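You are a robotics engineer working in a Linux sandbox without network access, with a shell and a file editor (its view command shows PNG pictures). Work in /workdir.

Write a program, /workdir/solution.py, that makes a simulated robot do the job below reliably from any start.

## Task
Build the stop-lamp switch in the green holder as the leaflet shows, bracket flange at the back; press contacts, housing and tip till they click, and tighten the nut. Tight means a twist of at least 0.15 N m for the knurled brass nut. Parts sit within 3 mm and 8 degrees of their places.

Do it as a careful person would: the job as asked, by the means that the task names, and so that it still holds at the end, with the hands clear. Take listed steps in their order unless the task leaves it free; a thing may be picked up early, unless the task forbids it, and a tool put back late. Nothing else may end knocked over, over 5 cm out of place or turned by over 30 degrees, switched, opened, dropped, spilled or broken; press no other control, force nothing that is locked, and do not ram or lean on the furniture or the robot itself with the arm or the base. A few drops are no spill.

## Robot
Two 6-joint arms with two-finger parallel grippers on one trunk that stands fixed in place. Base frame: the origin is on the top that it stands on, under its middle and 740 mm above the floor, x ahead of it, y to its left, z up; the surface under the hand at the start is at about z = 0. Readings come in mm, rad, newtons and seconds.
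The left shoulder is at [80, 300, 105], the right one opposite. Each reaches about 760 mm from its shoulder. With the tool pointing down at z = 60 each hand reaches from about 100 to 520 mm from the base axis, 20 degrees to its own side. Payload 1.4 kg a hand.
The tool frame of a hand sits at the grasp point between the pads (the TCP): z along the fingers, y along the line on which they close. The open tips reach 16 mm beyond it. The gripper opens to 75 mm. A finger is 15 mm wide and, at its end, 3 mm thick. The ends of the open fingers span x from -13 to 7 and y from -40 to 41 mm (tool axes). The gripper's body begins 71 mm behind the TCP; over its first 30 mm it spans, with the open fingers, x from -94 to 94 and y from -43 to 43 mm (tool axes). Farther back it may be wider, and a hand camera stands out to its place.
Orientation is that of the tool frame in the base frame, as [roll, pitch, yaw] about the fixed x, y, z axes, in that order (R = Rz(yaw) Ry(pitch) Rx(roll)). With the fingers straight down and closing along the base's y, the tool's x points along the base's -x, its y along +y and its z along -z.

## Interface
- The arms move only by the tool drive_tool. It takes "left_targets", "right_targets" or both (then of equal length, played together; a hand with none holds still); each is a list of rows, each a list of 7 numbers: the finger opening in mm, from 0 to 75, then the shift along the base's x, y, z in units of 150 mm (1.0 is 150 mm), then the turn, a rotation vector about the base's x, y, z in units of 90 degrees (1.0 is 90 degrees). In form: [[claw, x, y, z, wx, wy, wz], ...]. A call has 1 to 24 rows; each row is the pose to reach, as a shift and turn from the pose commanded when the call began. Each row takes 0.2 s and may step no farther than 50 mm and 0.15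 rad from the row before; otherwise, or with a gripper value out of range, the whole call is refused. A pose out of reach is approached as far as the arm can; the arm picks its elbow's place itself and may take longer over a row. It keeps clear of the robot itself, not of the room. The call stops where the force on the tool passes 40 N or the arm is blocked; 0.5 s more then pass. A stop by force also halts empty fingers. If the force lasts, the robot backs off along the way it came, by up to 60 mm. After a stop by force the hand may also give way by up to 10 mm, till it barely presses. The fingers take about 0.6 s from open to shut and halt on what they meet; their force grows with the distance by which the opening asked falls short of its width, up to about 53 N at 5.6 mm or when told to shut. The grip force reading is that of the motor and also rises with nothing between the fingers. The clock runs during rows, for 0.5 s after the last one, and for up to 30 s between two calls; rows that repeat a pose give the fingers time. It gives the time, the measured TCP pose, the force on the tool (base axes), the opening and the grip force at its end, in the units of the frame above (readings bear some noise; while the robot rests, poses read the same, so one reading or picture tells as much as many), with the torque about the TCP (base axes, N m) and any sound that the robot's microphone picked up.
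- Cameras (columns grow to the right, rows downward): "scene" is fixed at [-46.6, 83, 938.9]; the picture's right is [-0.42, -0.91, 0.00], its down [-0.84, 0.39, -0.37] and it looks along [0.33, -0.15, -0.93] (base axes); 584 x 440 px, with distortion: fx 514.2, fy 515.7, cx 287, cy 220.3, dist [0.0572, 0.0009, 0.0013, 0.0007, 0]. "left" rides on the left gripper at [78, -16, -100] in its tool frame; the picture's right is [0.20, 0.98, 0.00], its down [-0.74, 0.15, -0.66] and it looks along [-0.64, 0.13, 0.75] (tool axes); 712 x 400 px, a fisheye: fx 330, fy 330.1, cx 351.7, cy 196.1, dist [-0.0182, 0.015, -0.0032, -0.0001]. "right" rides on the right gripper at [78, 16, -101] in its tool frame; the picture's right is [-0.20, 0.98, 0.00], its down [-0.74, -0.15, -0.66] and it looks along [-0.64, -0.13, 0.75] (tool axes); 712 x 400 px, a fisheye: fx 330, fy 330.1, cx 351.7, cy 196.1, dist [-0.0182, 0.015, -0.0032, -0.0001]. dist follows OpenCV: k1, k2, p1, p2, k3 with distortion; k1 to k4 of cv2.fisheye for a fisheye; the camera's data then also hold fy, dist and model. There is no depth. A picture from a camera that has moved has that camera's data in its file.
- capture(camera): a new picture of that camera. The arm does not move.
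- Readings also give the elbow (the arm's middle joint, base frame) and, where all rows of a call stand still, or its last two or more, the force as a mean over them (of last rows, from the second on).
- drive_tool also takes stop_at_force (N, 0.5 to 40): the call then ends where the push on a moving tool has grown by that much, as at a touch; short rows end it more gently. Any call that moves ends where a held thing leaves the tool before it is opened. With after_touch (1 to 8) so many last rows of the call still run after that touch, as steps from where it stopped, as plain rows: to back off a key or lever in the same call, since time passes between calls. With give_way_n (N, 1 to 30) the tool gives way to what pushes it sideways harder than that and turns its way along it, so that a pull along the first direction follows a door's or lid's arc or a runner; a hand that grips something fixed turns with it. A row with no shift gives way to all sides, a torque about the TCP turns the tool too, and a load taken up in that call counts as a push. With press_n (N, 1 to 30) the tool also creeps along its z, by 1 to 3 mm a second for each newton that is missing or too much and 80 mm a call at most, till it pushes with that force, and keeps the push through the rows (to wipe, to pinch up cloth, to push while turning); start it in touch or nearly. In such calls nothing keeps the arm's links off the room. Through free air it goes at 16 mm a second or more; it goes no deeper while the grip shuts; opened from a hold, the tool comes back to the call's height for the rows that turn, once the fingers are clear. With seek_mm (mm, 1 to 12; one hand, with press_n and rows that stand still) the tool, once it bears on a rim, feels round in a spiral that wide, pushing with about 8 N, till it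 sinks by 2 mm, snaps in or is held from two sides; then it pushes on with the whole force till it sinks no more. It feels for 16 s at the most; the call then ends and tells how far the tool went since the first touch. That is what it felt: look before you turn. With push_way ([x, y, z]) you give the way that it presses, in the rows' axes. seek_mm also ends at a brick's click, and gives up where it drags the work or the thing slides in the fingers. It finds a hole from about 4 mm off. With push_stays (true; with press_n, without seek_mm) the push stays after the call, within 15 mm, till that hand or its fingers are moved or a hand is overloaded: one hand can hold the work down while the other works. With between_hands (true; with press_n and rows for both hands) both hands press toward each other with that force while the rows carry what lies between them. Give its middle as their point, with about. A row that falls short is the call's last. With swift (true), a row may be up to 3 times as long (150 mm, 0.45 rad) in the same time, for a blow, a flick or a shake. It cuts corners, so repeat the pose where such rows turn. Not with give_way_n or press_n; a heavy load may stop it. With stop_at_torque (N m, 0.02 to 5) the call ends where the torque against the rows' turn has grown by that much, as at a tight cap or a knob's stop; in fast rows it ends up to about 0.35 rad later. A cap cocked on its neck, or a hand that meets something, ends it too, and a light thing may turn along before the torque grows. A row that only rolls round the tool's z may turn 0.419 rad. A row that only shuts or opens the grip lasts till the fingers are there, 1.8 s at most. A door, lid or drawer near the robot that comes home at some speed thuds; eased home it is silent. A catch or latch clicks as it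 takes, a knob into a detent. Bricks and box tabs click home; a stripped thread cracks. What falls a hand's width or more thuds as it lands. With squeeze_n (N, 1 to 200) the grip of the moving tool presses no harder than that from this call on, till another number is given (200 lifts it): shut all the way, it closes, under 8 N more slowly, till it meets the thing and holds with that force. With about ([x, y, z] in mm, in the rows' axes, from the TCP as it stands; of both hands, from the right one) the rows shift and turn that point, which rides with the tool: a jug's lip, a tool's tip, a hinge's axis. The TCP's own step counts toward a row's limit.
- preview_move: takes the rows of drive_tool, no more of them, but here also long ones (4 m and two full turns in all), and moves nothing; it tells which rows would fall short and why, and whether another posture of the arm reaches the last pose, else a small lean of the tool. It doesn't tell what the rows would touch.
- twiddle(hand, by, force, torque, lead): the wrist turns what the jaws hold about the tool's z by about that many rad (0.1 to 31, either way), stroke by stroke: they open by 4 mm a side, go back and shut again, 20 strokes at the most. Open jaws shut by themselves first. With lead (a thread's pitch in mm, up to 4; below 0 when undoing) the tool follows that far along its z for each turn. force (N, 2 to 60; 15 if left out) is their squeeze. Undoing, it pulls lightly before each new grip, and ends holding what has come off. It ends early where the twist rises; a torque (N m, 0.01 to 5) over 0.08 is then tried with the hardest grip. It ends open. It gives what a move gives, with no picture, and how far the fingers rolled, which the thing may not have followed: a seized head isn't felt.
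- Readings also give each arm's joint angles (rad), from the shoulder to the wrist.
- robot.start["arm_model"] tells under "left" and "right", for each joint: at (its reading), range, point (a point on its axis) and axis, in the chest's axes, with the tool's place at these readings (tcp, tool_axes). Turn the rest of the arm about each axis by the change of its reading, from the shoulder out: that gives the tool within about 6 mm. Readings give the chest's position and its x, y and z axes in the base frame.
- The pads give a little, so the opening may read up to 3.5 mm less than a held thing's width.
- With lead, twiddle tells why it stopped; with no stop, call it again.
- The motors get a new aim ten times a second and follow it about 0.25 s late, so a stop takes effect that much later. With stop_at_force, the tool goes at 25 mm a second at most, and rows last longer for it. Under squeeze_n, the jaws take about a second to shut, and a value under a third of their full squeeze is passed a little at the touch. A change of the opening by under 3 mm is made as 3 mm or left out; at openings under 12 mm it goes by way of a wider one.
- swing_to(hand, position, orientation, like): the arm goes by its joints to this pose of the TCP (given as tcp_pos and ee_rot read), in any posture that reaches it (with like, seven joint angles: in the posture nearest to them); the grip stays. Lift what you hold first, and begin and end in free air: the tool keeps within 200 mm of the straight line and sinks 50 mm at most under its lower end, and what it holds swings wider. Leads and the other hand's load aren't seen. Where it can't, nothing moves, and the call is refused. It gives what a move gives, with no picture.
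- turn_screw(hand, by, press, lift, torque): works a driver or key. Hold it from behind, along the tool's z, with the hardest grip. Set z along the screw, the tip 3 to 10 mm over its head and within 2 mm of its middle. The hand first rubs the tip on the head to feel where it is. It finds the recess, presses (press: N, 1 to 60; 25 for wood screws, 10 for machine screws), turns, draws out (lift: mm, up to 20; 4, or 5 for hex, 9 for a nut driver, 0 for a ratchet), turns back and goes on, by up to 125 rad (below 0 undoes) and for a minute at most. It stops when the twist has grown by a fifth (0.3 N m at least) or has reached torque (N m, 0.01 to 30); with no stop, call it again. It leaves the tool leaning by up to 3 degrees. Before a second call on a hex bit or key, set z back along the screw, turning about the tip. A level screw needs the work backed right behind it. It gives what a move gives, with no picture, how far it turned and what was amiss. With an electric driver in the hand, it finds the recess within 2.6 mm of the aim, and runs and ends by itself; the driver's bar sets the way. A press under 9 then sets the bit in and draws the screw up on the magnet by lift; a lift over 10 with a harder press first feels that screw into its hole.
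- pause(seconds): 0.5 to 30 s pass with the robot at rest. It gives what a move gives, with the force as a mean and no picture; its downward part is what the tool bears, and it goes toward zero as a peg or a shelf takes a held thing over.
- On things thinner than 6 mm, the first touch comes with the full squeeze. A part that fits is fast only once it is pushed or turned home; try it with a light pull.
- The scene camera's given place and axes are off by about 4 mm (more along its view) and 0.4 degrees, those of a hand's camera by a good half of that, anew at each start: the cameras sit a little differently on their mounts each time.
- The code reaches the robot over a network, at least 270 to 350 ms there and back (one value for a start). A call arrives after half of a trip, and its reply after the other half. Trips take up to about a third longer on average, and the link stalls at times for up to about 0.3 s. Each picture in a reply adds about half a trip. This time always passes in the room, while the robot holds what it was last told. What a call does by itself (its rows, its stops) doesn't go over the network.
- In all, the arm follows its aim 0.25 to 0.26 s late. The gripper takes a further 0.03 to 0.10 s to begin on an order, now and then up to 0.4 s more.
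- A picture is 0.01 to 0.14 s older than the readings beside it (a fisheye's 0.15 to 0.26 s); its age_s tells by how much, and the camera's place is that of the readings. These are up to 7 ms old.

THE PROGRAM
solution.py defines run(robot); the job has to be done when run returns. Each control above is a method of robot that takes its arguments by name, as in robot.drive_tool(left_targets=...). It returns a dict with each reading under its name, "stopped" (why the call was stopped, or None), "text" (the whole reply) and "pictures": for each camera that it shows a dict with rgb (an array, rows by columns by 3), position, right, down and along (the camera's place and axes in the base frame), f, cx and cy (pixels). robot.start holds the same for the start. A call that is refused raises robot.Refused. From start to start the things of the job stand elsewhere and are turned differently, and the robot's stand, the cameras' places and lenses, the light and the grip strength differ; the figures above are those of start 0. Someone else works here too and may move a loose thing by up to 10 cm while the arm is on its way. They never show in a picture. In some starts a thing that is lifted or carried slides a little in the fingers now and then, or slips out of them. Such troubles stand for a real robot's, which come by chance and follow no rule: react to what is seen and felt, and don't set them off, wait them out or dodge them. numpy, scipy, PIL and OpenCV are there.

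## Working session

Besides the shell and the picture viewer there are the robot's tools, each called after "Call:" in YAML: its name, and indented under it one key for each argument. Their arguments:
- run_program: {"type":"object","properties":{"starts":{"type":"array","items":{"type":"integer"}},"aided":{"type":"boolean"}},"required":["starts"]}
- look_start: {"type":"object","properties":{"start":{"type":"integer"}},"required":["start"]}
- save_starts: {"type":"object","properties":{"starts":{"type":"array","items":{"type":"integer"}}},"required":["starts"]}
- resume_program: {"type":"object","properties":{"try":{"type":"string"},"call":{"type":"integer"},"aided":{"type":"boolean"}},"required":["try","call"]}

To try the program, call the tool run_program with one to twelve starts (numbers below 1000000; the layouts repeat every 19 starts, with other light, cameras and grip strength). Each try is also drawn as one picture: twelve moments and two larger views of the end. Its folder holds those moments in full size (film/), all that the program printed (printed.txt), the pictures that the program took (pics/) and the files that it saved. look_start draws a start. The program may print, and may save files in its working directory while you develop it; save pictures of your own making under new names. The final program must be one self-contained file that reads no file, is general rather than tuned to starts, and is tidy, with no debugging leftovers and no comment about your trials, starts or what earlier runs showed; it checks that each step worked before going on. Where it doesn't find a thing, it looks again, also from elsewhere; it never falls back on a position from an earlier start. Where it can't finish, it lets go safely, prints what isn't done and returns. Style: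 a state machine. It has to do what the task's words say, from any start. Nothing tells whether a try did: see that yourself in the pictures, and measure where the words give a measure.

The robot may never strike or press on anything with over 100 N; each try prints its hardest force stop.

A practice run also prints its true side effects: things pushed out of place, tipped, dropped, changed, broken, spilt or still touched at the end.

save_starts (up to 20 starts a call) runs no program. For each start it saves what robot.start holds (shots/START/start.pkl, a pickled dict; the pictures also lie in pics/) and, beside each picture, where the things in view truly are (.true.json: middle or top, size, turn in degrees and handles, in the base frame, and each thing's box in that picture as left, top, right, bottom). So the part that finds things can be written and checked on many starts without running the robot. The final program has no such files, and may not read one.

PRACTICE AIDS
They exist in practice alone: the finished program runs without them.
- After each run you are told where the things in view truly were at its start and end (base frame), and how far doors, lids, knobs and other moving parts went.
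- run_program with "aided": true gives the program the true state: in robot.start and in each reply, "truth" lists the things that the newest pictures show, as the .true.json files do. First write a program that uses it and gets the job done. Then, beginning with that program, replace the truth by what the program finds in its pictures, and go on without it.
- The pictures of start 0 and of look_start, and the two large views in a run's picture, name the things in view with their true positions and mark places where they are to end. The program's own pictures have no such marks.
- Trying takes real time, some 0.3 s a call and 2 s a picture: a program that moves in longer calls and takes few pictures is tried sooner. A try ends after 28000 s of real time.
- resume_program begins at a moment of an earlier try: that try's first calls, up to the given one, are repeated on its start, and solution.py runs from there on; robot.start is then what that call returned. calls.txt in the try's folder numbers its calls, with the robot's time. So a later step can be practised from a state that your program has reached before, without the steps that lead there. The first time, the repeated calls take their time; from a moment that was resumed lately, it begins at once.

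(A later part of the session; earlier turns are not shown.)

```bash
cd /workdir && cat src/a_geometry.py src/b_vision.py
```

```text
"""Builds the stop-lamp switch in the green holder, step by step as on the leaflet.

The right hand assembles. The left hand is a second eye and fetches parts that lie too far
left. The arms' readings are some degrees off, so every pose that matters is measured by
fitting edge models of the fixtures, the parts and the fingers to the hand cameras' pictures.
Lengths are in mm, angles in rad, and poses are 4 x 4 matrices in the base frame.
"""
import itertools

import cv2
import numpy as np
from scipy.optimize import least_squares
from scipy.spatial import ConvexHull, cKDTree
from scipy.spatial.transform import Rotation

DEG = np.pi / 180
X, Y, Z = np.eye(3)


# ---------------------------------------------------------------------------- rigid poses

def turn(vector):
    return cv2.Rodrigues(np.asarray(vector, float))[0]


def rotvec(matrix):
    return Rotation.from_matrix(matrix[:3, :3]).as_rotvec()


def pose(position=(0, 0, 0), rotation=None):
    result = np.eye(4)
    result[:3, 3] = position
    if rotation is not None:
        result[:3, :3] = rotation
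    return result


def spun(axis, angle):
    return pose(rotation=turn(np.asarray(axis, float) * angle))


def inverse(t):
    return pose(-t[:3, :3].T @ t[:3, 3], t[:3, :3].T)


def carry(t, points):
    return np.asarray(points, float) @ t[:3, :3].T + t[:3, 3]


def shifted(t, shift):
    return pose(t[:3, 3] + shift, t[:3, :3])


def nudged(t, step):
    """The pose shifted by step[:3] and turned about its own origin by step[3:]."""
    return pose(t[:3, 3] + step[:3], turn(step[3:]) @ t[:3, :3])


def gap(t, reference):
    """The step that nudges reference onto t."""
    return np.r_[t[:3, 3] - reference[:3, 3], rotvec(t[:3, :3] @ reference[:3, :3].T)]


def norm(vector):
    return float(np.linalg.norm(vector))


def unit(vectors):
    vectors = np.asarray(vectors, float)
    return vectors / (np.linalg.norm(vectors, axis=-1, keepdims=True) + 1e-12)


def angle_between(a, b):
    return float(np.arccos(np.clip(unit(a) @ unit(b), -1, 1)))


def heading(vector):
    return float(np.arctan2(vector[1], vector[0]))


def wrap(angle, period=2 * np.pi):
    return (angle + period / 2) % period - period / 2


def turn_onto(a, b):
    """The smallest rotation that takes direction a to direction b."""
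    return turn(unit(np.cross(a, b)) * angle_between(a, b))


def stiffness(shift, twist, axes=np.eye(3)):
    """Inverse covariance of a pose from its spreads along and about the given axes."""
    result = np.zeros((6, 6))
    result[:3, :3] = axes @ np.diag(np.ones(3) / np.square(shift)) @ axes.T
    result[3:, 3:] = axes @ np.diag(np.ones(3) / np.square(twist)) @ axes.T
    return result


# ---------------------------------------------------------------------------- shapes

class Shape:
    """Convex solids, for hiding and touching, and the edges that a camera sees on them."""

    FACETS = 16

    def __init__(self, spacing=1.2):
        self.spacing = spacing
        self.points = np.zeros((0, 3))
        self.tangents = np.zeros((0, 3))
        self.solids = []
        self.corners = []
        self.tints = []
        self.cones = []
        self.skins = {}

    def line(self, a, b):
        a, b = np.asarray(a, float), np.asarray(b, float)
        count = max(1, int(norm(b - a) / self.spacing - 0.37))
        shares = (np.arange(count) + 1) / (count + 1)
        self.points = np.vstack([self.points, a + shares[:, None] * (b - a)])
        self.tangents = np.vstack([self.tangents, np.tile(unit(b - a), (count, 1))])
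        return self

    def path(self, corners):
        for a, b in zip(corners, corners[1:]):
            self.line(a, b)
        return self

    def rim(self, dx, dy, z, at=(0, 0)):
        corners = [(at[0] + i * dx / 2, at[1] + j * dy / 2, z)
                   for i, j in ((1, 1), (-1, 1), (-1, -1), (1, -1), (1, 1))]
        return self.path(corners)

    def ring(self, diameter, z, at=(0, 0)):
        count = max(12, int(np.pi * diameter / self.spacing + 0.37))
        angles = np.arange(count) * 2 * np.pi / count
        out = np.c_[np.cos(angles), np.sin(angles), np.zeros(count)]
        self.points = np.vstack([self.points, out * diameter / 2 + [at[0], at[1], z]])
        self.tangents = np.vstack([self.tangents, np.cross(Z, out)])
        return self

    def solid(self, corners, tint=None):
        corners = np.asarray(corners, float)
        self.solids.append(np.unique(ConvexHull(corners).equations.round(6), axis=0))
        self.corners.append(corners)
        self.tints.append(tint)
        return self

    def box(self, dx, dy, z0, z1, tint=None, at=(0, 0), rims=(0, 1)):
        feet = [(at[0] + i * dx / 2, at[1] + j * dy / 2) for i in (-1, 1) for j in (-1, 1)]
        for index in rims:
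            self.rim(dx, dy, (z0, z1)[index], at)
        if z1 - z0 > 2.5:
            for x, y in feet:
                self.line((x, y, z0), (x, y, z1))
        return self.solid([(x, y, z) for x, y in feet for z in (z0, z1)], tint)

    def cone(self, d0, d1, z0, z1, tint=None, at=(0, 0), rims=(0, 1)):
        for index in rims:
            self.ring((d0, d1)[index], (z0, z1)[index], at)
        if z1 - z0 > 2.5:
            self.cones.append((np.array(at, float), d0 / 2, d1 / 2, z0, z1))
        angles = np.arange(self.FACETS) * 2 * np.pi / self.FACETS
        return self.solid([(at[0] + d / 2 * np.cos(a), at[1] + d / 2 * np.sin(a), z)
                           for d, z in ((d0, z0), (d1, z1)) for a in angles], tint)

    def edges(self, eye):
        """Edge points and tangents, with the outlines that round solids show to this eye."""
        points, tangents = [self.points], [self.tangents]
        for at, r0, r1, z0, z1 in self.cones:
            way = eye[:2] - at
            reach = (r0 + (r1 - r0) * (eye[2] - z0) / (z1 - z0)) / (norm(way) + 1e-9)
            count = max(2, int((z1 - z0) / self.spacing - 0.37))
            shares = (np.arange(count)[:, None] + 1) / (count + 1)
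            for side in (-1, 1):
                angle = heading(way) + side * np.arccos(np.clip(reach, -1, 1))
                out = np.array([np.cos(angle), np.sin(angle)])
                a, b = np.r_[at + r0 * out, z0], np.r_[at + r1 * out, z1]
                points.append(a + shares * (b - a))
                tangents.append(np.tile(unit(b - a), (count, 1)))
        return np.vstack(points), np.vstack(tangents)

    def first_hits(self, starts, ends, grow):
        """For each segment and solid, the share of the way at which it enters (inf: never)."""
        result = np.full((len(starts), len(self.solids)), np.inf)
        for index, planes in enumerate(self.solids):
            height = starts @ planes[:, :3].T + planes[:, 3] - grow
            climb = (ends - starts) @ planes[:, :3].T
            share = -height / np.where(np.abs(climb) < 1e-9, 1e-9, climb)
            enter = np.where(climb <= -1e-9, share, 0).max(axis=1).clip(0)
            leave = np.where(climb > -1e-9, share, 1).min(axis=1).clip(None, 1)
            result[:, index] = np.where(enter < leave, enter, np.inf)
        return result

    def hides(self, points, eye, grow=-0.08):
        ends = np.broadcast_to(eye, points.shape)
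        return np.isfinite(self.first_hits(points, ends, grow)).any(axis=1)

    def skin(self, spacing):
        """Points all over the solids' surfaces, about that far apart."""
        if spacing not in self.skins:
            points = []
            for corners in self.corners:
                for a, b, c in corners[ConvexHull(corners).simplices]:
                    count = int(2 * max(norm(b - a), norm(c - a), norm(c - b)) / spacing) + 1
                    i, j = np.tril_indices(count + 1)
                    points.append(a + (np.outer(i - j, b - a) + np.outer(j, c - a)) / count)
            points = np.vstack(self.corners + points)
            _, first = np.unique(np.floor(points / spacing), axis=0, return_index=True)
            self.skins[spacing] = np.unique(np.vstack(self.corners + [points[first]]), axis=0)
        return self.skins[spacing]

    def distance(self, points):
        """A lower bound of each point's distance from the shape, negative inside it."""
        return np.min([(points @ planes[:, :3].T + planes[:, 3]).max(axis=1)
                       for planes in self.solids], axis=0)


# ---------------------------------------------------------------------------- pictures

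def band(values, low, high, soft):
    return (np.minimum(values - low, high - values) / soft + 0.5).clip(0, 1)


def tint_maps(rgb):
    """For each colour of the bench, how surely each pixel has it."""
    logs = np.log(rgb + 4)
    red, blue = logs[..., 0] - logs[..., 1], logs[..., 2] - logs[..., 1]
    table = band(red, -0.9, -0.36, 0.08) * band(blue, 0.06, 0.34, 0.06) * band(logs[..., 1], 3.5, 9, 0.3)
    level = np.median(logs[..., 1][table > 0.5]) if (table > 0.5).any() else 4.9
    bright = logs.max(axis=2) - level
    plain = band(red, -0.33, 0.25, 0.1) * band(blue, -0.28, 0.28, 0.1)
    maps = {"table": table,
            "green": band(red, -2, -0.2, 0.1) * band(blue, -2, -0.08, 0.1),
            "blue": band(blue, 0.42, 9, 0.1) * band(bright, -1.5, 9, 0.3),
            "yellow": band(red, -0.14, 0.55, 0.1) * band(blue, -9, -0.2, 0.1) * band(bright, -1.7, 9, 0.3),
            "red": band(red, 0.55, 9, 0.15),
            "white": plain * band(bright, -0.45, 9, 0.3),
            "grey": plain * band(bright, -1.1, 9, 0.3),
            "dark": np.maximum(band(red, -0.7, 0.3, 0.1) * band(blue, -0.25, 0.4, 0.1), bright < -1.6)
            * band(bright, -9, -0.75, 0.5)}
    return {name: image.astype(np.float32) for name, image in maps.items()}


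class View:
    """One picture with its lens, its camera's pose and the things that may hide others."""

    def __init__(self, picture):
        self.rgb = np.ascontiguousarray(picture["rgb"])
        self.smooth = cv2.GaussianBlur(self.rgb.astype(np.float32), (0, 0), 0.6)
        self.focal = np.array([picture["f"], picture.get("fy", picture["f"])])
        self.middle = np.array([picture["cx"], picture["cy"]])
        self.dist = np.asarray(picture.get("dist", np.zeros(5)), float)
        self.fisheye = picture.get("model") == "fisheye"
        axes = np.array([picture[key] for key in ("right", "down", "along")], float).T
        self.pose = pose(picture["position"], Rotation.from_matrix(axes).as_matrix())
        self.read_pose = self.pose.copy()
        dark = (self.smooth.max(axis=2) < 14).astype(np.uint8)
        rows, columns = np.indices(dark.shape)
        outer = np.hypot(columns - self.middle[0], rows - self.middle[1]) > 0.95 * self.focal[0]
        self.blind = cv2.dilate(dark * outer, np.ones((9, 9), np.uint8))
        self.hand, self.other_hands = [], []
        self.arm, self.joints, self.registered = None, None, False
        self.tints = tint_maps(self.smooth)

    @property
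    def eye(self):
        return self.pose[:3, 3]

    def project(self, points):
        local = (np.asarray(points, float) - self.eye) @ self.pose[:3, :3]
        x, y, z = local[..., 0], local[..., 1], local[..., 2]
        k = self.dist
        if self.fisheye:
            radius = np.hypot(x, y) + 1e-9
            angle = np.arctan2(radius, z).clip(None, 1.6)
            s = angle * angle
            gain = angle * (1 + s * (k[0] + s * (k[1] + s * (k[2] + s * k[3])))) / radius
            a, b = gain * x, gain * y
        else:
            x, y = x / np.maximum(z, 1), y / np.maximum(z, 1)
            s = x * x + y * y
            gain = 1 + s * (k[0] + s * (k[1] + s * k[4]))
            a = x * gain + 2 * k[2] * x * y + k[3] * (s + 2 * x * x)
            b = y * gain + k[2] * (s + 2 * y * y) + 2 * k[3] * x * y
        return np.stack([a, b], axis=-1) * self.focal + self.middle

    def ray(self, pixel):
        lens = np.array([[self.focal[0], 0, self.middle[0]], [0, self.focal[1], self.middle[1]],
                         [0, 0, 1]])
        pixels = np.asarray(pixel, float).reshape(-1, 1, 2)
        undo = cv2.fisheye.undistortPoints if self.fisheye else cv2.undistortPoints
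        flat = undo(pixels, lens, self.dist).reshape(-1, 2)
        rays = unit(np.c_[flat, np.ones(len(flat))]) @ self.pose[:3, :3].T
        return rays.reshape(np.shape(pixel)[:-1] + (3,))

    def at_height(self, pixel, height):
        ray = self.ray(pixel)
        return self.eye + ray * ((height - self.eye[2]) / ray[..., 2:])

    def shows(self, pixels, margin=4):
        rows, columns = self.blind.shape
        inside = ((pixels > margin) & (pixels < [columns - 1 - margin, rows - 1 - margin])).all(-1)
        cells = np.where(inside[..., None], pixels, 0).round().astype(int)
        return inside & (self.blind[cells[..., 1], cells[..., 0]] == 0)

    def hidden(self, points, others, grow=0.8):
        """Which points the hands or the other things cover."""
        result = np.zeros(len(points), bool)
        for shape, place in self.hands() + list(others):
            back = inverse(place)
            result |= shape.hides(carry(back, points), carry(back, self.eye), grow)
        return result

    def mask(self, things, corner=(0, 0), size=None, tint=None):
        """The pixels that things cover, or only their solids of one colour."""
        image = np.zeros(self.blind.shape if size is None else (size, size), np.uint8)
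        for shape, place in things:
            for corners, own in zip(shape.corners, shape.tints):
                world = carry(place, corners)
                world = world[(world - self.eye) @ self.pose[:3, 2] > 0.15 * np.linalg.norm(world - self.eye, axis=1)]
                if len(world) > 2 and tint in (None, own):
                    hull = cv2.convexHull(np.int32((self.project(world) - corner) * 8))
                    cv2.fillConvexPoly(image, hull, 1, shift=3)
        return image

    def hands(self):
        return [(shape, self.pose @ place) for shape, place in self.hand] + self.other_hands

    def scale_at(self, point):
        """Pixels per mm."""
        return self.focal[0] / norm(point - self.eye)

    def seen_edges(self, shape, place, others=()):
        """Edge points and tangents of a shape, in its own frame, that this picture shows."""
        eye = carry(inverse(place), self.eye)
        points, tangents = shape.edges(eye)
        keep = ~shape.hides(points, eye) & self.shows(self.project(carry(place, points)))
        points, tangents = points[keep], tangents[keep]
        keep = ~self.hidden(carry(place, points), others)
        return points[keep], tangents[keep]

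    def outline(self, place, points, tangents):
        """Pixels of edge points, the edges' normals there and how little they are shortened."""
        world = carry(place, points)
        pixels = self.project(world)
        along = (self.project(world + 0.1 * tangents @ place[:3, :3].T) - pixels) * 10
        full = self.focal[0] / np.linalg.norm(world - self.eye, axis=1)
        length = np.linalg.norm(along, axis=1) / full
        along = unit(along)
        return pixels, np.c_[-along[:, 1], along[:, 0]], length.clip(0, 1)

    def find_edges(self, pixels, normals, reach):
        """For each pixel, the offset along its normal to the likeliest edge, and its contrast."""
        steps = np.arange(-np.ceil(reach) - 1.5, np.ceil(reach) + 1.6, 0.5)
        line = pixels[:, None] + steps[:, None] * normals[:, None]
        side = np.c_[normals[:, 1], -normals[:, 0]][:, None]
        profile = sum(sample(self.smooth, line + offset * side) for offset in (-1, 0, 1)) / 3
        slope = np.linalg.norm(profile[:, 2:] - profile[:, :-2], axis=2)
        before, here, after = slope[:, :-2], slope[:, 1:-1], slope[:, 2:]
        places = steps[2:-2]
        merit = np.sqrt(here) * ((here >= before) & (here > after))
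        merit = merit * np.exp(-0.5 * np.square(places / (0.75 * reach)))
        rows, best = np.arange(len(pixels)), merit.argmax(axis=1)
        a, b, c = before[rows, best], here[rows, best], after[rows, best]
        offsets = places[best] + (0.25 * (c - a) / np.maximum(2 * b - a - c, 1e-6)).clip(-.3, .3)
        return offsets, b * (merit[rows, best] > 0)


def sample(image, pixels):
    pixels = np.asarray(pixels, np.float32)
    return cv2.remap(image, pixels[..., 0], pixels[..., 1], cv2.INTER_CUBIC,
                     borderMode=cv2.BORDER_REPLICATE)


def lonely(pixels, normals):
    """Weights that fall for edge points with another, parallel edge right beside them."""
    weights = np.ones(len(pixels))
    a, b = cKDTree(pixels).query_pairs(3.2, output_type="ndarray").T
    across = np.abs(((pixels[a] - pixels[b]) * normals[a]).sum(axis=1))
    close = (np.abs((normals[a] * normals[b]).sum(axis=1)) > 0.9) & (across > 0.5) & (across < 2.4)
    weights[a[close]] = weights[b[close]] = 0.2
    return weights


def edge_terms(view, place, points, tangents, reach):
    """Misfit (px) of each edge point, its weight, and its slope against a move of the point."""
    pixels, normals, length = view.outline(place, points, tangents)
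    offsets, contrast = view.find_edges(pixels, normals, reach)
    world = carry(place, points)
    slopes = np.stack([((view.project(world + 0.05 * axis) - pixels) * normals).sum(axis=1) * 20
                       for axis in (X, Y, Z)], axis=1)
    clear = ((contrast - 3) / 9).clip(0, 1)
    weights = clear * length * lonely(pixels, normals) / (1 + np.square(offsets / (0.3 * reach))) ** 2
    return world, offsets, weights, slopes, clear


class Fit:
    """The outcome of a fit: the pose, what the edges alone tell of it and how well they agree."""

    def __init__(self, place, information, agreement, count):
        self.pose, self.information = place, information
        self.agreement, self.count = agreement, count


EDGE_NOISE = 0.9
WIDE, NARROW = (7, 5, 4, 3, 2.2, 1.6, 1.6), (3, 2.2, 1.6, 1.6)


def solve_pose(start, prior, firmness, gather, reaches):
    """Gauss-Newton steps on the edge terms that gather(pose, reach, afresh) yields."""
    place, information, agreement, count = start, np.zeros((6, 6)), 0.0, 0
    for index, reach in enumerate(reaches):
        terms = gather(place, reach, index % 2 == 0)
        if not terms:
            break
        world, offsets, weights, slopes, clear = (np.concatenate(t) for t in zip(*terms))
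        rows = np.c_[slopes, np.cross(world - place[:3, 3], slopes)]
        scale = 1 / (EDGE_NOISE * max(1, reach / 2)) ** 2
        information = scale * (rows.T * weights) @ rows
        pull = scale * (rows.T * weights) @ offsets - firmness @ gap(place, prior)
        place = nudged(place, np.linalg.solve(information + firmness, pull))
        agreement, count = float(np.mean(clear * (np.abs(offsets) < 0.8))), len(offsets)
    return Fit(place, information, agreement, count)


def fit_thing(views, shape, start, firmness, others=(), reaches=WIDE, prior=None):
    """The pose of a shape in pictures whose cameras' poses are known."""
    seen = []

    def gather(place, reach, afresh):
        if afresh:
            seen[:] = [(view, view.seen_edges(shape, place, others)) for view in views]
        return [edge_terms(view, place, *edges, reach) for view, edges in seen if len(edges[0]) > 3]

    return solve_pose(start, start if prior is None else prior, firmness, gather, reaches)


def fit_camera(view, things, firmness, others=(), reaches=WIDE, prior=None):
    """Moves a view's camera to where the things of known pose fit its picture."""
    seen = []

    def gather(place, reach, afresh):
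        view.pose = place
        if afresh:
            seen[:] = [(at, view.seen_edges(shape, at, [t for t in things if t[1] is not at]
                                            + list(others))) for shape, at in things]
        terms = [edge_terms(view, at, *edges, reach) for at, edges in seen if len(edges[0]) > 3]
        return [(world, offsets, weights, -slopes, clear)
                for world, offsets, weights, slopes, clear in terms]

    fit = solve_pose(view.pose, view.pose if prior is None else prior, firmness, gather, reaches)
    view.pose = fit.pose
    return fit


class Search:
    """Slides a shape's edges and colours over the part of a picture around one pixel."""

    BINS = 12

    def __init__(self, view, pixel, radius, span):
        self.view, self.radius = view, int(radius)
        self.half = self.radius + int(span)
        self.corner = np.round(pixel).astype(int) - self.half
        patch = self.cut(view.smooth, cv2.BORDER_REPLICATE)
        gx = cv2.Sobel(patch, cv2.CV_32F, 1, 0) / 8
        gy = cv2.Sobel(patch, cv2.CV_32F, 0, 1) / 8
        xx, xy, yy = (gx * gx).sum(axis=2), (gx * gy).sum(axis=2), (gy * gy).sum(axis=2)
        self.maps = []
        for angle in np.arange(self.BINS) * np.pi / self.BINS:
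            c, s = np.cos(angle), np.sin(angle)
            across = np.sqrt(np.abs(c * c * xx + 2 * c * s * xy + s * s * yy))
            along = np.sqrt(np.abs(s * s * xx - 2 * c * s * xy + c * c * yy))
            strength = np.maximum(across - 1.5 * along - 1, 0).astype(np.float32)
            self.maps.append(cv2.GaussianBlur(strength / (strength + 6), (0, 0), 0.9))

    def cut(self, image, border=cv2.BORDER_CONSTANT):
        move = np.float32([[1, 0, -self.corner[0]], [0, 1, -self.corner[1]]])
        return cv2.warpAffine(image, move, (2 * self.half + 1,) * 2, flags=cv2.INTER_NEAREST,
                              borderMode=border)

    def total(self, maps, pixels, weights):
        """The weighted mean of the maps under the pixels, for every shift of them."""
        size = 2 * self.radius + 1
        result = np.zeros((size, size), np.float32)
        cells = np.round(pixels - self.corner).astype(int) - self.radius
        for image, (u, v), weight in zip(maps, cells, weights):
            if 0 <= min(u, v) and max(u, v) + size <= len(image):
                result += np.float32(weight) * image[v:v + size, u:u + size]
        return result / max(np.sum(weights), 1e-6)

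    def edge_scores(self, shape, place, most=160):
        eye = carry(inverse(place), self.view.eye)
        points, tangents = shape.edges(eye)
        seen = np.flatnonzero(~shape.hides(points, eye))
        seen = seen[::1 + len(seen) // most]
        pixels, normals, length = self.view.outline(place, points[seen], tangents[seen])
        bins = np.round(np.arctan2(normals[:, 1], normals[:, 0]) / np.pi * self.BINS).astype(int)
        return self.total([self.maps[b % self.BINS] for b in bins], pixels, length)

    def fill_scores(self, shape, place, tint, colour, open_view):
        """How well a colour fills a shape's outline and ends there, where the view is open."""
        size = 2 * (self.half - self.radius) + 1
        inside = self.view.mask([(shape, place)], self.corner + self.radius, size, tint)
        whole = self.view.mask([(shape, place)], self.corner + self.radius, size)
        width = 2 * int(2 + 0.12 * np.sqrt(whole.sum())) + 1
        around = cv2.dilate(whole, np.ones((width, width), np.uint8)) - whole
        hit, area, spill = (cv2.matchTemplate(image, np.float32(kernel), cv2.TM_CCORR) for image, kernel
                            in ((colour, inside), (open_view, inside), (colour, around)))
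        return hit / (0.8 * area + 0.2 * inside.sum() + 1.5 * spill + 1)

    def peak(self, scores):
        row, column = np.unravel_index(scores.argmax(), scores.shape)
        return float(scores[row, column]), np.array([column, row]) - self.radius


def span_in(view, shape, place):
    """How far, in pixels, a shape reaches from its origin's pixel."""
    pixels = view.project(carry(place, np.vstack(shape.corners)))
    return min(np.abs(pixels - view.project(place[:3, 3])).max() * 1.25 + 6, 260)


def aim_camera(view, shape, place, radius, rolls):
    """Turns a view's camera till a shape of known pose lies on its picture."""
    start, target = view.pose, place[:3, 3]
    pixel = view.project(target)
    search = Search(view, pixel, radius, span_in(view, shape, place))
    best = (-1, start)
    for roll in rolls:
        view.pose = nudged(start, np.r_[0, 0, 0, unit(target - view.eye) * roll])
        score, shift = search.peak(search.edge_scores(shape, place))
        swing = turn_onto(view.ray(pixel + shift), target - view.eye)
        best = max(best, (score, pose(view.eye, swing @ view.pose[:3, :3])), key=lambda b: b[0])
    view.pose = best[1]
```

```bash
cd /workdir && cat src/c_models.py src/d_arm.py
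```

```text
# ---------------------------------------------------------------------------- the hands

MIRROR = np.diag([1.0, -1, 1, 1])
TIP = 16.0


def finger_shape():
    """The finger on the tool's +y side, shut."""
    def inner(x, z):
        return np.array([x, -0.3 + 0.047 * (TIP - z), z])

    front = [inner(6, z) for z in (TIP, -10.4, -46)]
    outer = [p + Y * thick for p, thick in zip(front, (3.25, 6.5, 19.4))]
    back = [inner(-4.4, TIP), inner(-22.9, -2), inner(-55.6, -40)]
    waist, root = inner(-30.1, -10.4), [inner(6, -56), inner(-75, -56)]
    shape = Shape(1.5).path(outer).path(back).line(front[0], front[2])
    shape.line(outer[0], front[0]).line(front[0], back[0])
    shape.solid(front[:2] + outer[:2] + back[:2] + [waist, back[0] + 3 * Y, back[1] + 4 * Y, waist + 5 * Y])
    return shape.solid([front[1], outer[1], waist, waist + 5 * Y] + root + [p + 22 * Y for p in root])


def palm_shape(side):
    """The gripper's body with the wrist, and the camera on its arm."""
    y = 16 * side
    shape = Shape(12).box(96, 108, -71, -56, at=(-32, 0)).box(110, 100, -101, -71, at=(-39, 0))
    shape.cone(76, 76, -150, -101, at=(-44, 0)).box(34, 36, -122, -86, at=(80, y))
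    return shape.solid([(x, y + dy, z + dz) for x, z in ((-10, -135), (70, -122))
                        for dy in (-12, 12) for dz in (-14, 6)])


FINGER = finger_shape()
FINGER_SKIN = np.vstack([FINGER.skin(2)[FINGER.skin(2)[:, 2] > -4], FINGER.skin(6)])
CARRIAGE = Shape(20).box(100, 140, -101, -52, at=(-40, 0))
LINK_RADIUS = 45


def finger_places(opening):
    return [pose(Y * opening / 2), MIRROR @ pose(Y * opening / 2)]


# ---------------------------------------------------------------------------- fixtures

def holder_shape():
    shape = Shape(1.6).box(63.4, 89.3, 0.5, 8, "grey").box(40, 47.9, 8, 23, "green")
    shape.rim(16.75, 28.7, 23).rim(8.25, 36.2, 8, (-25.8, 0))
    for x, y in itertools.product((-22, 22), (-36, 36)):
        shape.cone(7.5, 7.5, 8, 10.9, "grey", (x, y), rims=(1,))
    return shape


def rack_shape():
    shape = Shape(2).box(43.7, 118.4, 0.3, 5, "grey").box(28, 110.8, 5, 21.4, "grey")
    return shape.ring(5.9, 21.4, (0, -37.3))


def stand_shape():
    shape = Shape(1.8).box(43.9, 120, 0.3, 4.9, "grey").box(21.9, 18, 4.9, 28, "grey", (1.1, 31.6))
    shape.cone(10.6, 10.6, 28, 33.4, "grey", (0, 31.6)).cone(16.5, 16.5, 4.9, 17, "dark", (0, -32.3))
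    return shape.cone(9.4, 9.4, 17, 21.8, "dark", (0, -32.3), rims=(1,))


HOLDER, RACK, STAND = holder_shape(), rack_shape(), stand_shape()
MAST = Shape(10).cone(106, 106, 0, 58).cone(96, 96, 58, 140).cone(56, 56, 140, 700)
FOOT = Shape(10).box(76, 204, 0, 12).cone(100, 100, 12, 110)


# ---------------------------------------------------------------------------- parts

def base_shape():
    shape = Shape(1.2).box(12.6, 24.9, 0, 12, "white", rims=(0,)).box(28.1, 34.1, 12, 14.4, "white")
    shape.box(24.1, 30.1, 14.4, 18.9, "white", rims=(1,)).cone(5.2, 5.2, 18.9, 26, "white", rims=(0,))
    shape.cone(5.2, 3, 26, 28, "white", rims=())
    return shape.rim(9.15, 4.3, 18.9, (0, 8.95)).rim(9.15, 4.3, 18.9, (0, -8.95))


def contact_shape():
    return Shape(0.8).box(9.6, 1.3, 16.5, 28, "yellow", rims=(1,)).box(6.3, 1.3, 0, 16.5, "yellow", rims=(0,))


def spring_shape():
    return Shape(0.8).cone(8.2, 8.2, 0.2, 13.7, "dark")


def slider_shape():
    return Shape(1).box(15, 15, 0, 15.9, "yellow").ring(7.1, 15.9).rim(15, 15, 5.5).rim(15, 15, 8.9)


def plunger_shape():
    shape = Shape(1).cone(4.4, 4.4, 0, 6.5, "dark", rims=(0,)).cone(10.8, 10.8, 6.5, 8.2, "dark")
    return shape.cone(5.5, 5.5, 8.2, 39.5, "dark", rims=()).cone(5.5, 3.6, 39.5, 41, "dark", rims=(1,))


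def housing_shape():
    shape = Shape(1.3).box(28.2, 34.1, 0, 34.9, "blue").cone(11.6, 11.6, 34.9, 49.5, "grey", rims=(0,))
    shape.cone(11.6, 9.75, 49.5, 51, "grey", rims=(1,)).ring(5.9, 51)
    for y in (-14.3, 14.3):
        shape.box(16.5, 2.1, 34.9, 36.4, "blue", (0, y), rims=(1,))
    return shape


def bracket_shape():
    """The origin lies under the hole; the flange hangs down on the +x side."""
    profile = [(-14, 0), (-14, 2), (18, 2), (18, -20.1), (16, -20.1), (16, 0), (-14, 0)]
    shape = Shape(1.2).ring(12, 2)
    for y in (-13, 13):
        shape.path([(x, y, z) for x, z in profile])
    for x, z in profile[:5]:
        shape.line((x, -13, z), (x, 13, z))
    shape.solid(list(itertools.product((-14, 18), (-13, 13), (0, 2))), "yellow")
    return shape.solid(list(itertools.product((16, 18), (-13, 13), (-20.1, 2))), "yellow")


def washer_shape():
    return Shape(1.2).cone(23.8, 23.8, 0, 2, "grey").ring(12.5, 2)


def nut_shape():
    return Shape(1.2).cone(23.9, 23.9, 0, 8.8, "yellow").ring(11.7, 8.8)


def tip_shape():
    return Shape(1).cone(13.2, 13.2, 0, 10.5, "red", rims=(0,)).cone(13.2, 11.2, 10.5, 11.6, "red", rims=(1,))


class Grip:
    """A pose of the tool in a part's frame, with the fingertips some depth beyond a point."""

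    def __init__(self, axis, width, point, pitch, depth, cost):
        along = turn(axis * pitch) @ -Z
        axes = np.c_[np.cross(axis, along), axis, along]
        self.pose = pose(point + (depth - TIP) * along - 0.8 * axes[:, 0], axes)
        self.width, self.cost, self.point = width, cost, np.array(point, float)


class Kind:
    """A kind of thing: its shape, colour and symmetry, how it can lie and how it can be held.

    A pinch is a closing axis, the width along it and the points, best first, to close on.
    """

    def __init__(self, shape, tint, fold, centre, pinches=(), flips=False):
        self.shape, self.tint, self.fold, self.flips = shape, tint, fold, flips
        self.centre = np.array(centre, float)
        self.corners = np.vstack(shape.corners)
        self.size = 2 * np.linalg.norm(self.corners - self.centre, axis=1).max()
        self.rests = self.find_rests()
        self.grips = [Grip(axis, width, point, pitch, depth, 0.4 * rank + cost)
                      for axis, width, points in pinches for rank, point in enumerate(points)
                      for depth, cost in ((4.5, 0), (2.5, 0.4), (0.9, 1.5))
                      for pitch in np.arange(-24, 24) * 7.5 * DEG]

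    def variants(self, place):
        """The poses that are the same as this one to the eye."""
        if self.fold == 0 and abs(place[2, 2]) < 0.9:
            level = place[:3, :3].T @ np.cross(Z, place[:3, 2])
            return [place @ spun(Z, heading(level)) @ twin for twin in self.twins(2)]
        return [place @ twin for twin in self.twins(24)]

    def twins(self, steps=1):
        """The turns that leave the thing looking the same; a round one has as many as asked."""
        count = self.fold or steps
        turns = [spun(Z, 2 * np.pi * index / count) for index in range(count)]
        over = pose(self.centre) @ spun(X, np.pi) @ pose(-self.centre)
        return turns + [over @ t for t in turns] * self.flips

    def find_rests(self):
        """Poses on the plane z = 0 that the thing keeps, the most upright first."""
        hull = ConvexHull(self.corners).equations
        depths = -(hull[:, :3] @ self.centre + hull[:, 3])
        downs = []
        for plane, depth in sorted(zip(hull, depths), key=lambda pair: pair[0][2]):
            foot = self.centre + depth * plane[:3]
            stable = (hull[:, :3] @ foot + hull[:, 3]).max() < 0.01
            alike = [twin[:3, :3] @ plane[:3] for twin in self.twins(64)]
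            if stable and all(angle_between(a, b) > 9 * DEG for a in alike for b, _ in downs):
                downs.append((plane[:3], depth))
        rests = []
        for down, depth in downs:
            rotation = turn_onto(down, -Z) if down[2] < 0.999 else turn(X * np.pi)
            rests.append(pose(depth * Z - rotation @ self.centre, rotation))
        return rests

    def yaws(self, rest):
        """The turns about the vertical that make a rest look different."""
        period = 2 * np.pi
        if abs(rest[2, 2]) > 0.99:
            period = period / self.fold if self.fold else 0.1
        elif self.flips:
            period = np.pi
        return np.arange(0, period - 0.01, 10 * DEG)


BRACKET_POINTS = [(15, 0, 1), (17, 0, -2), (9, 0, 1)]
KINDS = {
    "base": Kind(base_shape(), "white", 2, (0, 0, 13), [(X, 28.1, [(0, 0, 13.5)]), (Y, 34.1, [(0, 0, 13.5)])]),
    "contact": Kind(contact_shape(), "yellow", 2, (0, 0, 15), [(Y, 1.3, [(0, 0, 24.5)]), (X, 9.6, [(0, 0, 24)])]),
    "spring": Kind(spring_shape(), "dark", 0, (0, 0, 6.95), [(X, 8.2, [(0, 0, 10), (0, 0, 7)])], flips=True),
    "slider": Kind(slider_shape(), "yellow", 4, (0, 0, 8), [(X, 15, [(0, 0, 11), (0, 0, 8)])]),
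    "plunger": Kind(plunger_shape(), "dark", 0, (0, 0, 20), [(X, 5.5, [(0, 0, 31), (0, 0, 25)])]),
    "housing": Kind(housing_shape(), "blue", 2, (0, 0, 22), [(X, 28.2, [(0, 0, 25)]), (Y, 34.1, [(0, 0, 25)])]),
    "bracket": Kind(bracket_shape(), "yellow", 1, (8.3, 0, -3.4), [(Y, 26, BRACKET_POINTS), (-Y, 26, BRACKET_POINTS)]),
    "washer": Kind(washer_shape(), "grey", 0, (0, 0, 1), [(X, 23.8, [(0, 0, 1)])], flips=True),
    "nut": Kind(nut_shape(), "yellow", 0, (0, 0, 4.4), [(X, 23.9, [(0, 0, 6), (0, 0, 4.4)])], flips=True),
    "tip": Kind(tip_shape(), "red", 0, (0, 0, 6), [(X, 13.2, [(0, 0, 7.5), (0, 0, 6)])]),
    "rack": Kind(RACK, "grey", 1, (0, 0, 10)),
    "stand": Kind(STAND, "grey", 1, (0, 0, 5))}


# ---------------------------------------------------------------------------- arms

JOINTS = [0, 1, 3, 4, 5, 6]
FINGERS_DOWN = np.diag([-1.0, 1, -1])
POSE_WEIGHT = np.array([1, 1, 1, 150, 150, 150])


class Stopped(Exception):
    """The robot ended a move early."""


class Chain:
    """An arm's kinematics, as the robot reads them or with their errors.

    The errors are the joints' zeros, the sag of three joints, the tool's seat and the base's place.
    """

    SPREAD = np.array([0.03] + [0.035] * 5 + [0.008] * 3 + [1.0] * 3 + [0.004] * 3 + [8.0] * 2)

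    def __init__(self, start, side):
        model = start["arm_model"][side]
        chest = np.array(start["chest position"], float).round()
        self.home = np.array(model["at"])[JOINTS]
        self.limits = np.array(model["range"])[JOINTS]
        self.points = np.array(model["point"])[JOINTS] + chest
        self.axes = unit(np.array(model["axis"])[JOINTS])
        self.tool = pose(model["tcp"] + chest,
                         Rotation.from_matrix(np.array(model["tool_axes"]).T).as_matrix())
        self.errors = None

    def links(self, joints):
        """The tool's pose, and each joint's axis and a point on it."""
        rotation, shift, axes, points = np.eye(3), np.zeros(3), [], []
        for axis, point, angle in zip(self.axes, self.points, joints - self.home):
            axes.append(rotation @ axis)
            points.append(rotation @ point + shift)
            rotation = rotation @ turn(axis * angle)
            shift = points[-1] - rotation @ point
        return pose(shift, rotation) @ self.tool, np.array(axes), np.array(points)

    def plain(self, joints):
        tool, axes, points = self.links(joints)
        return tool, np.vstack([np.cross(axes, tool[:3, 3] - points).T, axes.T])

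    def forward(self, joints):
        """The tool's pose and its Jacobian."""
        tool, jacobian = self.plain(joints)
        if self.errors is None:
            return tool, jacobian
        sag = np.r_[0, self.errors[6:9] * jacobian[2, 1:4] / 300, 0, 0]
        tool, jacobian = self.plain(joints + self.errors[:6] + sag)
        tool = tool @ pose(self.errors[9:12], turn(self.errors[12:15]))
        return shifted(tool, np.r_[self.errors[15:], 0]), jacobian

    def guess(self, tool):
        """Joint angles from the arm's build, good enough to start from."""
        base, shoulder, elbow, wrist, cross, flange = self.points
        centre = np.r_[flange[:2], cross[2]]
        aim = carry(tool @ inverse(self.tool), centre) - base
        swing = heading(aim)
        local = turn(-Z * swing) @ tool[:3, :3] @ self.tool[:3, :3].T
        pitch = np.arctan2(local[0, 2], local[2, 2])
        roll, spin = -np.arcsin(np.clip(local[1, 2], -1, 1)), np.arctan2(local[1, 0], local[1, 1])
        aim = np.array([norm(aim[:2]), 0, aim[2]]) + base - shoulder - turn(Y * pitch) @ (centre - wrist)
        aim, upper, fore = aim[::2], (elbow - shoulder)[::2], (wrist - elbow)[::2]
        a, b = norm(upper), norm(fore)
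        bend = np.arccos(np.clip((aim @ aim - a * a - b * b) / (2 * a * b), -1, 1))
        first = heading(upper) - heading(aim) - np.arctan2(b * np.sin(bend), a + b * np.cos(bend))
        second = bend - heading(upper) + heading(fore)
        signs = np.sign((self.axes * [Z, Y, Y, Y, X, Z]).sum(axis=1))
        return self.home + signs * [swing, first, second, wrap(pitch - first - second), roll, spin]

    def solve(self, tool, joints=None):
        """The joint angles for a tool pose, limits aside; None where there are none."""
        joints = self.guess(tool) if joints is None else joints
        for _ in range(10):
            reached, jacobian = self.forward(joints)
            miss = gap(tool, reached) * POSE_WEIGHT
            if np.abs(miss).max() < 0.02:
                return joints
            weighted = jacobian * POSE_WEIGHT[:, None]
            step = np.linalg.solve(weighted.T @ weighted + 4 * np.eye(6), weighted.T @ miss)
            joints = joints + step * min(1, 0.4 / np.abs(step).max())
        return None

    def room(self, joints):
        """How far the joints are from their nearest limit."""
        if joints is None:
            return -1.0
        return float(min((joints - self.limits[:, 0]).min(), (self.limits[:, 1] - joints).min()))


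class Arm:
    """One arm: where its hand truly is, what it was last told, and its moves."""

    FRICTION = np.array([2, 3.5, 5, 5.5, 8.5, 8]) * 1e-3
    MOST_LAG = np.array([25, 35, 40, 45, 40, 45]) * 1e-3
    JOINT_STIFFNESS = np.array([300, 420, 280, 15, 15, 15]) * 1e3
    READ_NOISE = 1.5e-3
    MARGIN = 0.04

    def __init__(self, robot, side):
        self.robot, self.side, self.reply = robot, side, robot.start
        self.sign = 1 if side == "right" else -1
        self.told, self.true = Chain(robot.start, side), Chain(robot.start, side)
        self.true.errors = np.zeros(len(Chain.SPREAD))
        self.base = self.told.points[0]
        self.palm = palm_shape(self.sign)
        lens = np.array([[-0.2031, -0.7385, -0.643], [0.9792, -0.1533, -0.1332], [0, -0.6565, 0.7543]])
        if side == "left":
            lens = np.diag([1, -1, 1]) @ lens @ np.diag([-1, 1, 1])
        self.mount = pose([78.2, 16.2 * self.sign, -98.5], Rotation.from_matrix(lens).as_matrix())
        self.read = self.told.home.copy()
        self.command = self.read.copy()
        self.bias, self.way = np.zeros(6), np.zeros(6)
        self.grip, self.opening = 75.0, 75.0
        self.sightings = []

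    @property
    def joints(self):
        return self.read + self.bias

    @property
    def tool(self):
        return self.true.forward(self.joints)[0]

    @property
    def force(self):
        return np.array(self.reply[self.side + "_contact_force"], float)

    def solids(self, tool=None, opening=None):
        tool = self.tool if tool is None else tool
        places = finger_places(self.opening if opening is None else opening)
        return [(FINGER, tool @ place) for place in places] + [(self.palm, tool)]

    def balls(self, joints):
        """Centres of balls that cover the links from the shoulder to the wrist."""
        shoulder, elbow, wrist, cross, flange = self.told.links(joints)[2][1:]
        shares = np.linspace(0, 1, 7)[:, None]
        return np.vstack([shoulder + shares * (elbow - shoulder), elbow + shares * (wrist - elbow),
                          cross, flange])

    def reach(self, tool, joints=None):
        """The joint angles that truly bring the tool to a pose, or None."""
        if joints is None and self.true.room(self.true.guess(tool)) < -0.2:
            return None
        joints = self.true.solve(tool, joints)
        return joints if self.true.room(joints) > self.MARGIN else None

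    def attitude(self, point, spin, lean=0.0, tilt=0.0):
        """A tool orientation, told against the line from the arm's base to a point."""
        return (turn(Z * heading(point - self.base)) @ turn(-Y * lean) @ turn(X * tilt)
                @ turn(Z * spin) @ FINGERS_DOWN)

    # ------------------------------------------------------------------------ seeing

    def take(self, reply):
        self.reply = reply
        self.opening = float(reply[self.side + "_opening"])
        angles = np.array(reply[self.side + "_joint angles"], float)[JOINTS]
        tool = pose(reply[self.side + "_tcp_pos"],
                    Rotation.from_euler("xyz", reply[self.side + "_ee_rot"]).as_matrix())
        solved = self.told.solve(tool, angles)
        self.read = angles if solved is None else (angles + solved) / 2
        return reply

    def look(self):
        """A picture from the hand's camera, placed by the calibrated readings."""
        view = View(self.robot.capture(camera=self.side)["pictures"][self.side])
        view.arm, view.joints = self, self.read.copy()
        view.pose = self.tool @ self.mount
        view.hand = self.solids(inverse(self.mount))[:2] + [(CARRIAGE, inverse(self.mount))]
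        return view

    def fit_mount(self, views):
        """Finds the camera's seat on the hand from the fingers in (view, opening) pairs."""
        def settle(start):
            place, score = start, 0
            for view, opening in views:
                view.pose, view.hand = place, []
                fingers = [(FINGER, at) for at in finger_places(opening)]
                fit = fit_camera(view, fingers, stiffness(3, 0.003), prior=self.mount)
                place, score = fit.pose, score + fit.agreement
            return score / len(views), place

        starts = [shifted(self.mount, [0, y, z]) for y in (-4, -2, 0, 2, 4) for z in (-4.5, -1.5, 1.5, 4.5)]
        score, self.mount = max(map(settle, starts), key=lambda result: result[0])
        return score

    def calibrate(self):
        """Fits the chain's errors to all sightings of the fixtures."""
        for robust in (np.inf, 60, 25, 25):
            normal = np.diag(1 / Chain.SPREAD ** 2)
            pull = -normal @ self.true.errors
            for joints, camera, information in self.sightings:
                tool, jacobian = self.true.forward(joints)
                lever = np.eye(6)
                lever[:3, 3:] = np.cross(np.eye(3), camera[:3, 3] - tool[:3, 3]).T
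                slopes = lever @ np.c_[jacobian, jacobian[:, 1:4] * jacobian[2, 1:4] / 300,
                                       np.kron(np.eye(2), tool[:3, :3]), np.eye(6)[:, :2]]
                play = slopes[:, :6] * self.READ_NOISE
                weight = np.linalg.inv(np.linalg.inv(information + stiffness(50, 1)) + play @ play.T
                                       + np.linalg.inv(stiffness(0.15, 0.0005)))
                miss = gap(camera, tool @ self.mount)
                weight = weight / (1 + miss @ weight @ miss / robust)
                normal, pull = normal + slopes.T @ weight @ slopes, pull + slopes.T @ weight @ miss
            self.true.errors = self.true.errors + np.linalg.solve(normal, pull)
        self.bias = np.zeros(6)

    def seen_at(self, view):
        """Takes the hand's pose from a view whose camera was fitted to a fixture."""
        joints = self.true.solve(view.pose @ inverse(self.mount), self.joints)
        if joints is not None:
            self.bias = joints - self.read

    # ------------------------------------------------------------------------ moving

    def rows(self, commands):
        origin = self.told.plain(self.command)[0]
        steps = [gap(self.told.plain(command)[0], origin) for command in commands]
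        return [[float(v) for v in (self.grip, *step[:3] / 150, *step[3:] / (np.pi / 2))] for step in steps]

    def send(self, commands, **options):
        """Plays joint commands as rows; raises Stopped if the robot ends the move early."""
        low, high = self.told.limits[:, 0] + 0.004, self.told.limits[:, 1] - 0.004
        commands = [np.clip(command, low, high) for command in commands]
        for first in range(0, len(commands), 22):
            batch = commands[first:first + 22]
            reply = self.take(self.robot.drive_tool(**{self.side + "_targets": self.rows(batch)}, **options))
            self.command = batch[-1]
            if reply["stopped"]:
                self.forget_command()
                raise Stopped(reply["stopped"])

    def forget_command(self):
        self.command, self.way = self.read.copy(), np.zeros(6)

    def spread(self, commands, pace):
        """Fills in rows between the commands, so that no row is longer than pace."""
        rows, last = [], self.command
        for command in commands:
            moves = np.array([self.told.plain(last + share * (command - last))[1] @ (command - last)
                              for share in (0, 0.5, 1)])
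            count = int(np.ceil(max(np.linalg.norm(moves[:, :3], axis=1).max() / pace,
                                    np.linalg.norm(moves[:, 3:], axis=1).max() / 0.13,
                                    np.abs(command - last)[:3].max() / 0.1, 1e-3)))
            rows += [last + (command - last) * (i + 1) / count for i in range(count)]
            last = command
        return rows

    def travel(self, waypoints, pace=36):
        """Goes through joint waypoints in free air."""
        self.bias = np.zeros(6)
        for a, b in zip([self.command] + waypoints, waypoints):
            self.way = np.where(np.abs(b - a) > 2 * self.FRICTION, np.sign(b - a), self.way)
        rows = self.spread(waypoints, pace)
        self.send(rows + [rows[-1]])
        if (np.abs(self.command - self.read) > self.MOST_LAG).any():
            print("anchor", self.side, ((self.command - self.read) * 1e3).round(1), self.reply["text"][-300:])
            self.forget_command()

    def line(self, tool, stride, start=None):
        """Joint waypoints along the straight line to a pose, as far as it is within reach."""
        waypoints = [self.joints if start is None else start]
        origin = self.true.forward(waypoints[0])[0]
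        step = gap(tool, origin)
        count = int(np.ceil(max(norm(step[:3]) / stride, norm(step[3:]) / 0.1, 1e-3)))
        for index in range(count):
            joints = self.true.solve(nudged(origin, step * (index + 1) / count), waypoints[-1])
            if self.true.room(joints) < 0:
                break
            waypoints.append(joints)
        return waypoints

    def follow(self, waypoints):
        """Moves by the waypoints' steps, leading each joint across its friction where it turns."""
        rows, lead, mark = [], self.command - waypoints[0], waypoints[0]
        for joints in waypoints[1:]:
            moved = np.abs(joints - mark) > 1.2e-3
            way = np.where(moved, np.sign(joints - mark), self.way)
            lead = lead + (way - self.way) * self.FRICTION
            self.way, mark = way, np.where(moved, joints, mark)
            rows.append(mark + lead)
        if rows:
            rows = self.spread(rows, 45)
            self.send(rows + [rows[-1]])

    def glide(self, tool, stride=4):
        """Goes straight to a pose near by."""
        self.follow(self.line(tool, stride))

    def miss(self, tool, point):
        """How far a point that rides with the tool is from where a tool pose would put it."""
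        return carry(tool, point) - carry(self.tool, point)

    def trim(self, tool, point=TIP * Z, tolerance=0.25, depth=0.7):
        """Works off what friction left of a move; each joint ends on the side that it came from."""
        for _ in range(5):
            miss, twist = self.miss(tool, point), gap(tool, self.tool)[3:]
            if abs(miss[2]) > depth or norm(twist) > 0.014:
                goal = self.true.solve(tool, self.joints)
                if goal is None:
                    break
                change = goal - self.joints
            elif norm(miss[:2]) > tolerance:
                now, jacobian = self.true.forward(self.joints)
                slopes = jacobian[:3, 3:5] + np.cross(jacobian[3:, 3:5].T, now[:3, :3] @ point).T
                change = np.r_[0, 0, 0, np.linalg.solve(slopes[:2].T @ slopes[:2] + 900 * np.eye(2),
                                                        slopes[:2].T @ miss[:2]), 0]
            else:
                break
            change = np.where(np.abs(change) > 5e-4, change, 0).clip(-0.03, 0.03)
            self.way = np.where(self.way == 0, np.sign(change), self.way)
            back = -self.way * (change * self.way < 0) * (2 * self.FRICTION + 4e-3)
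            shares = (1, 1, 0.5, 0.2, 0, 0) if back.any() else (0, 0)
            self.send([self.command + change + share * back for share in shares])
        return norm(self.miss(tool, point)[:2])

    def load(self, force):
        """How far the command must lead the joints for the tool to push with a force."""
        return self.true.forward(self.joints)[1][:3].T @ force / self.JOINT_STIFFNESS

    def set_grip(self, opening, **options):
        self.grip = float(np.clip(opening, 0, 75))
        self.send([self.command] * 3, **options)
```

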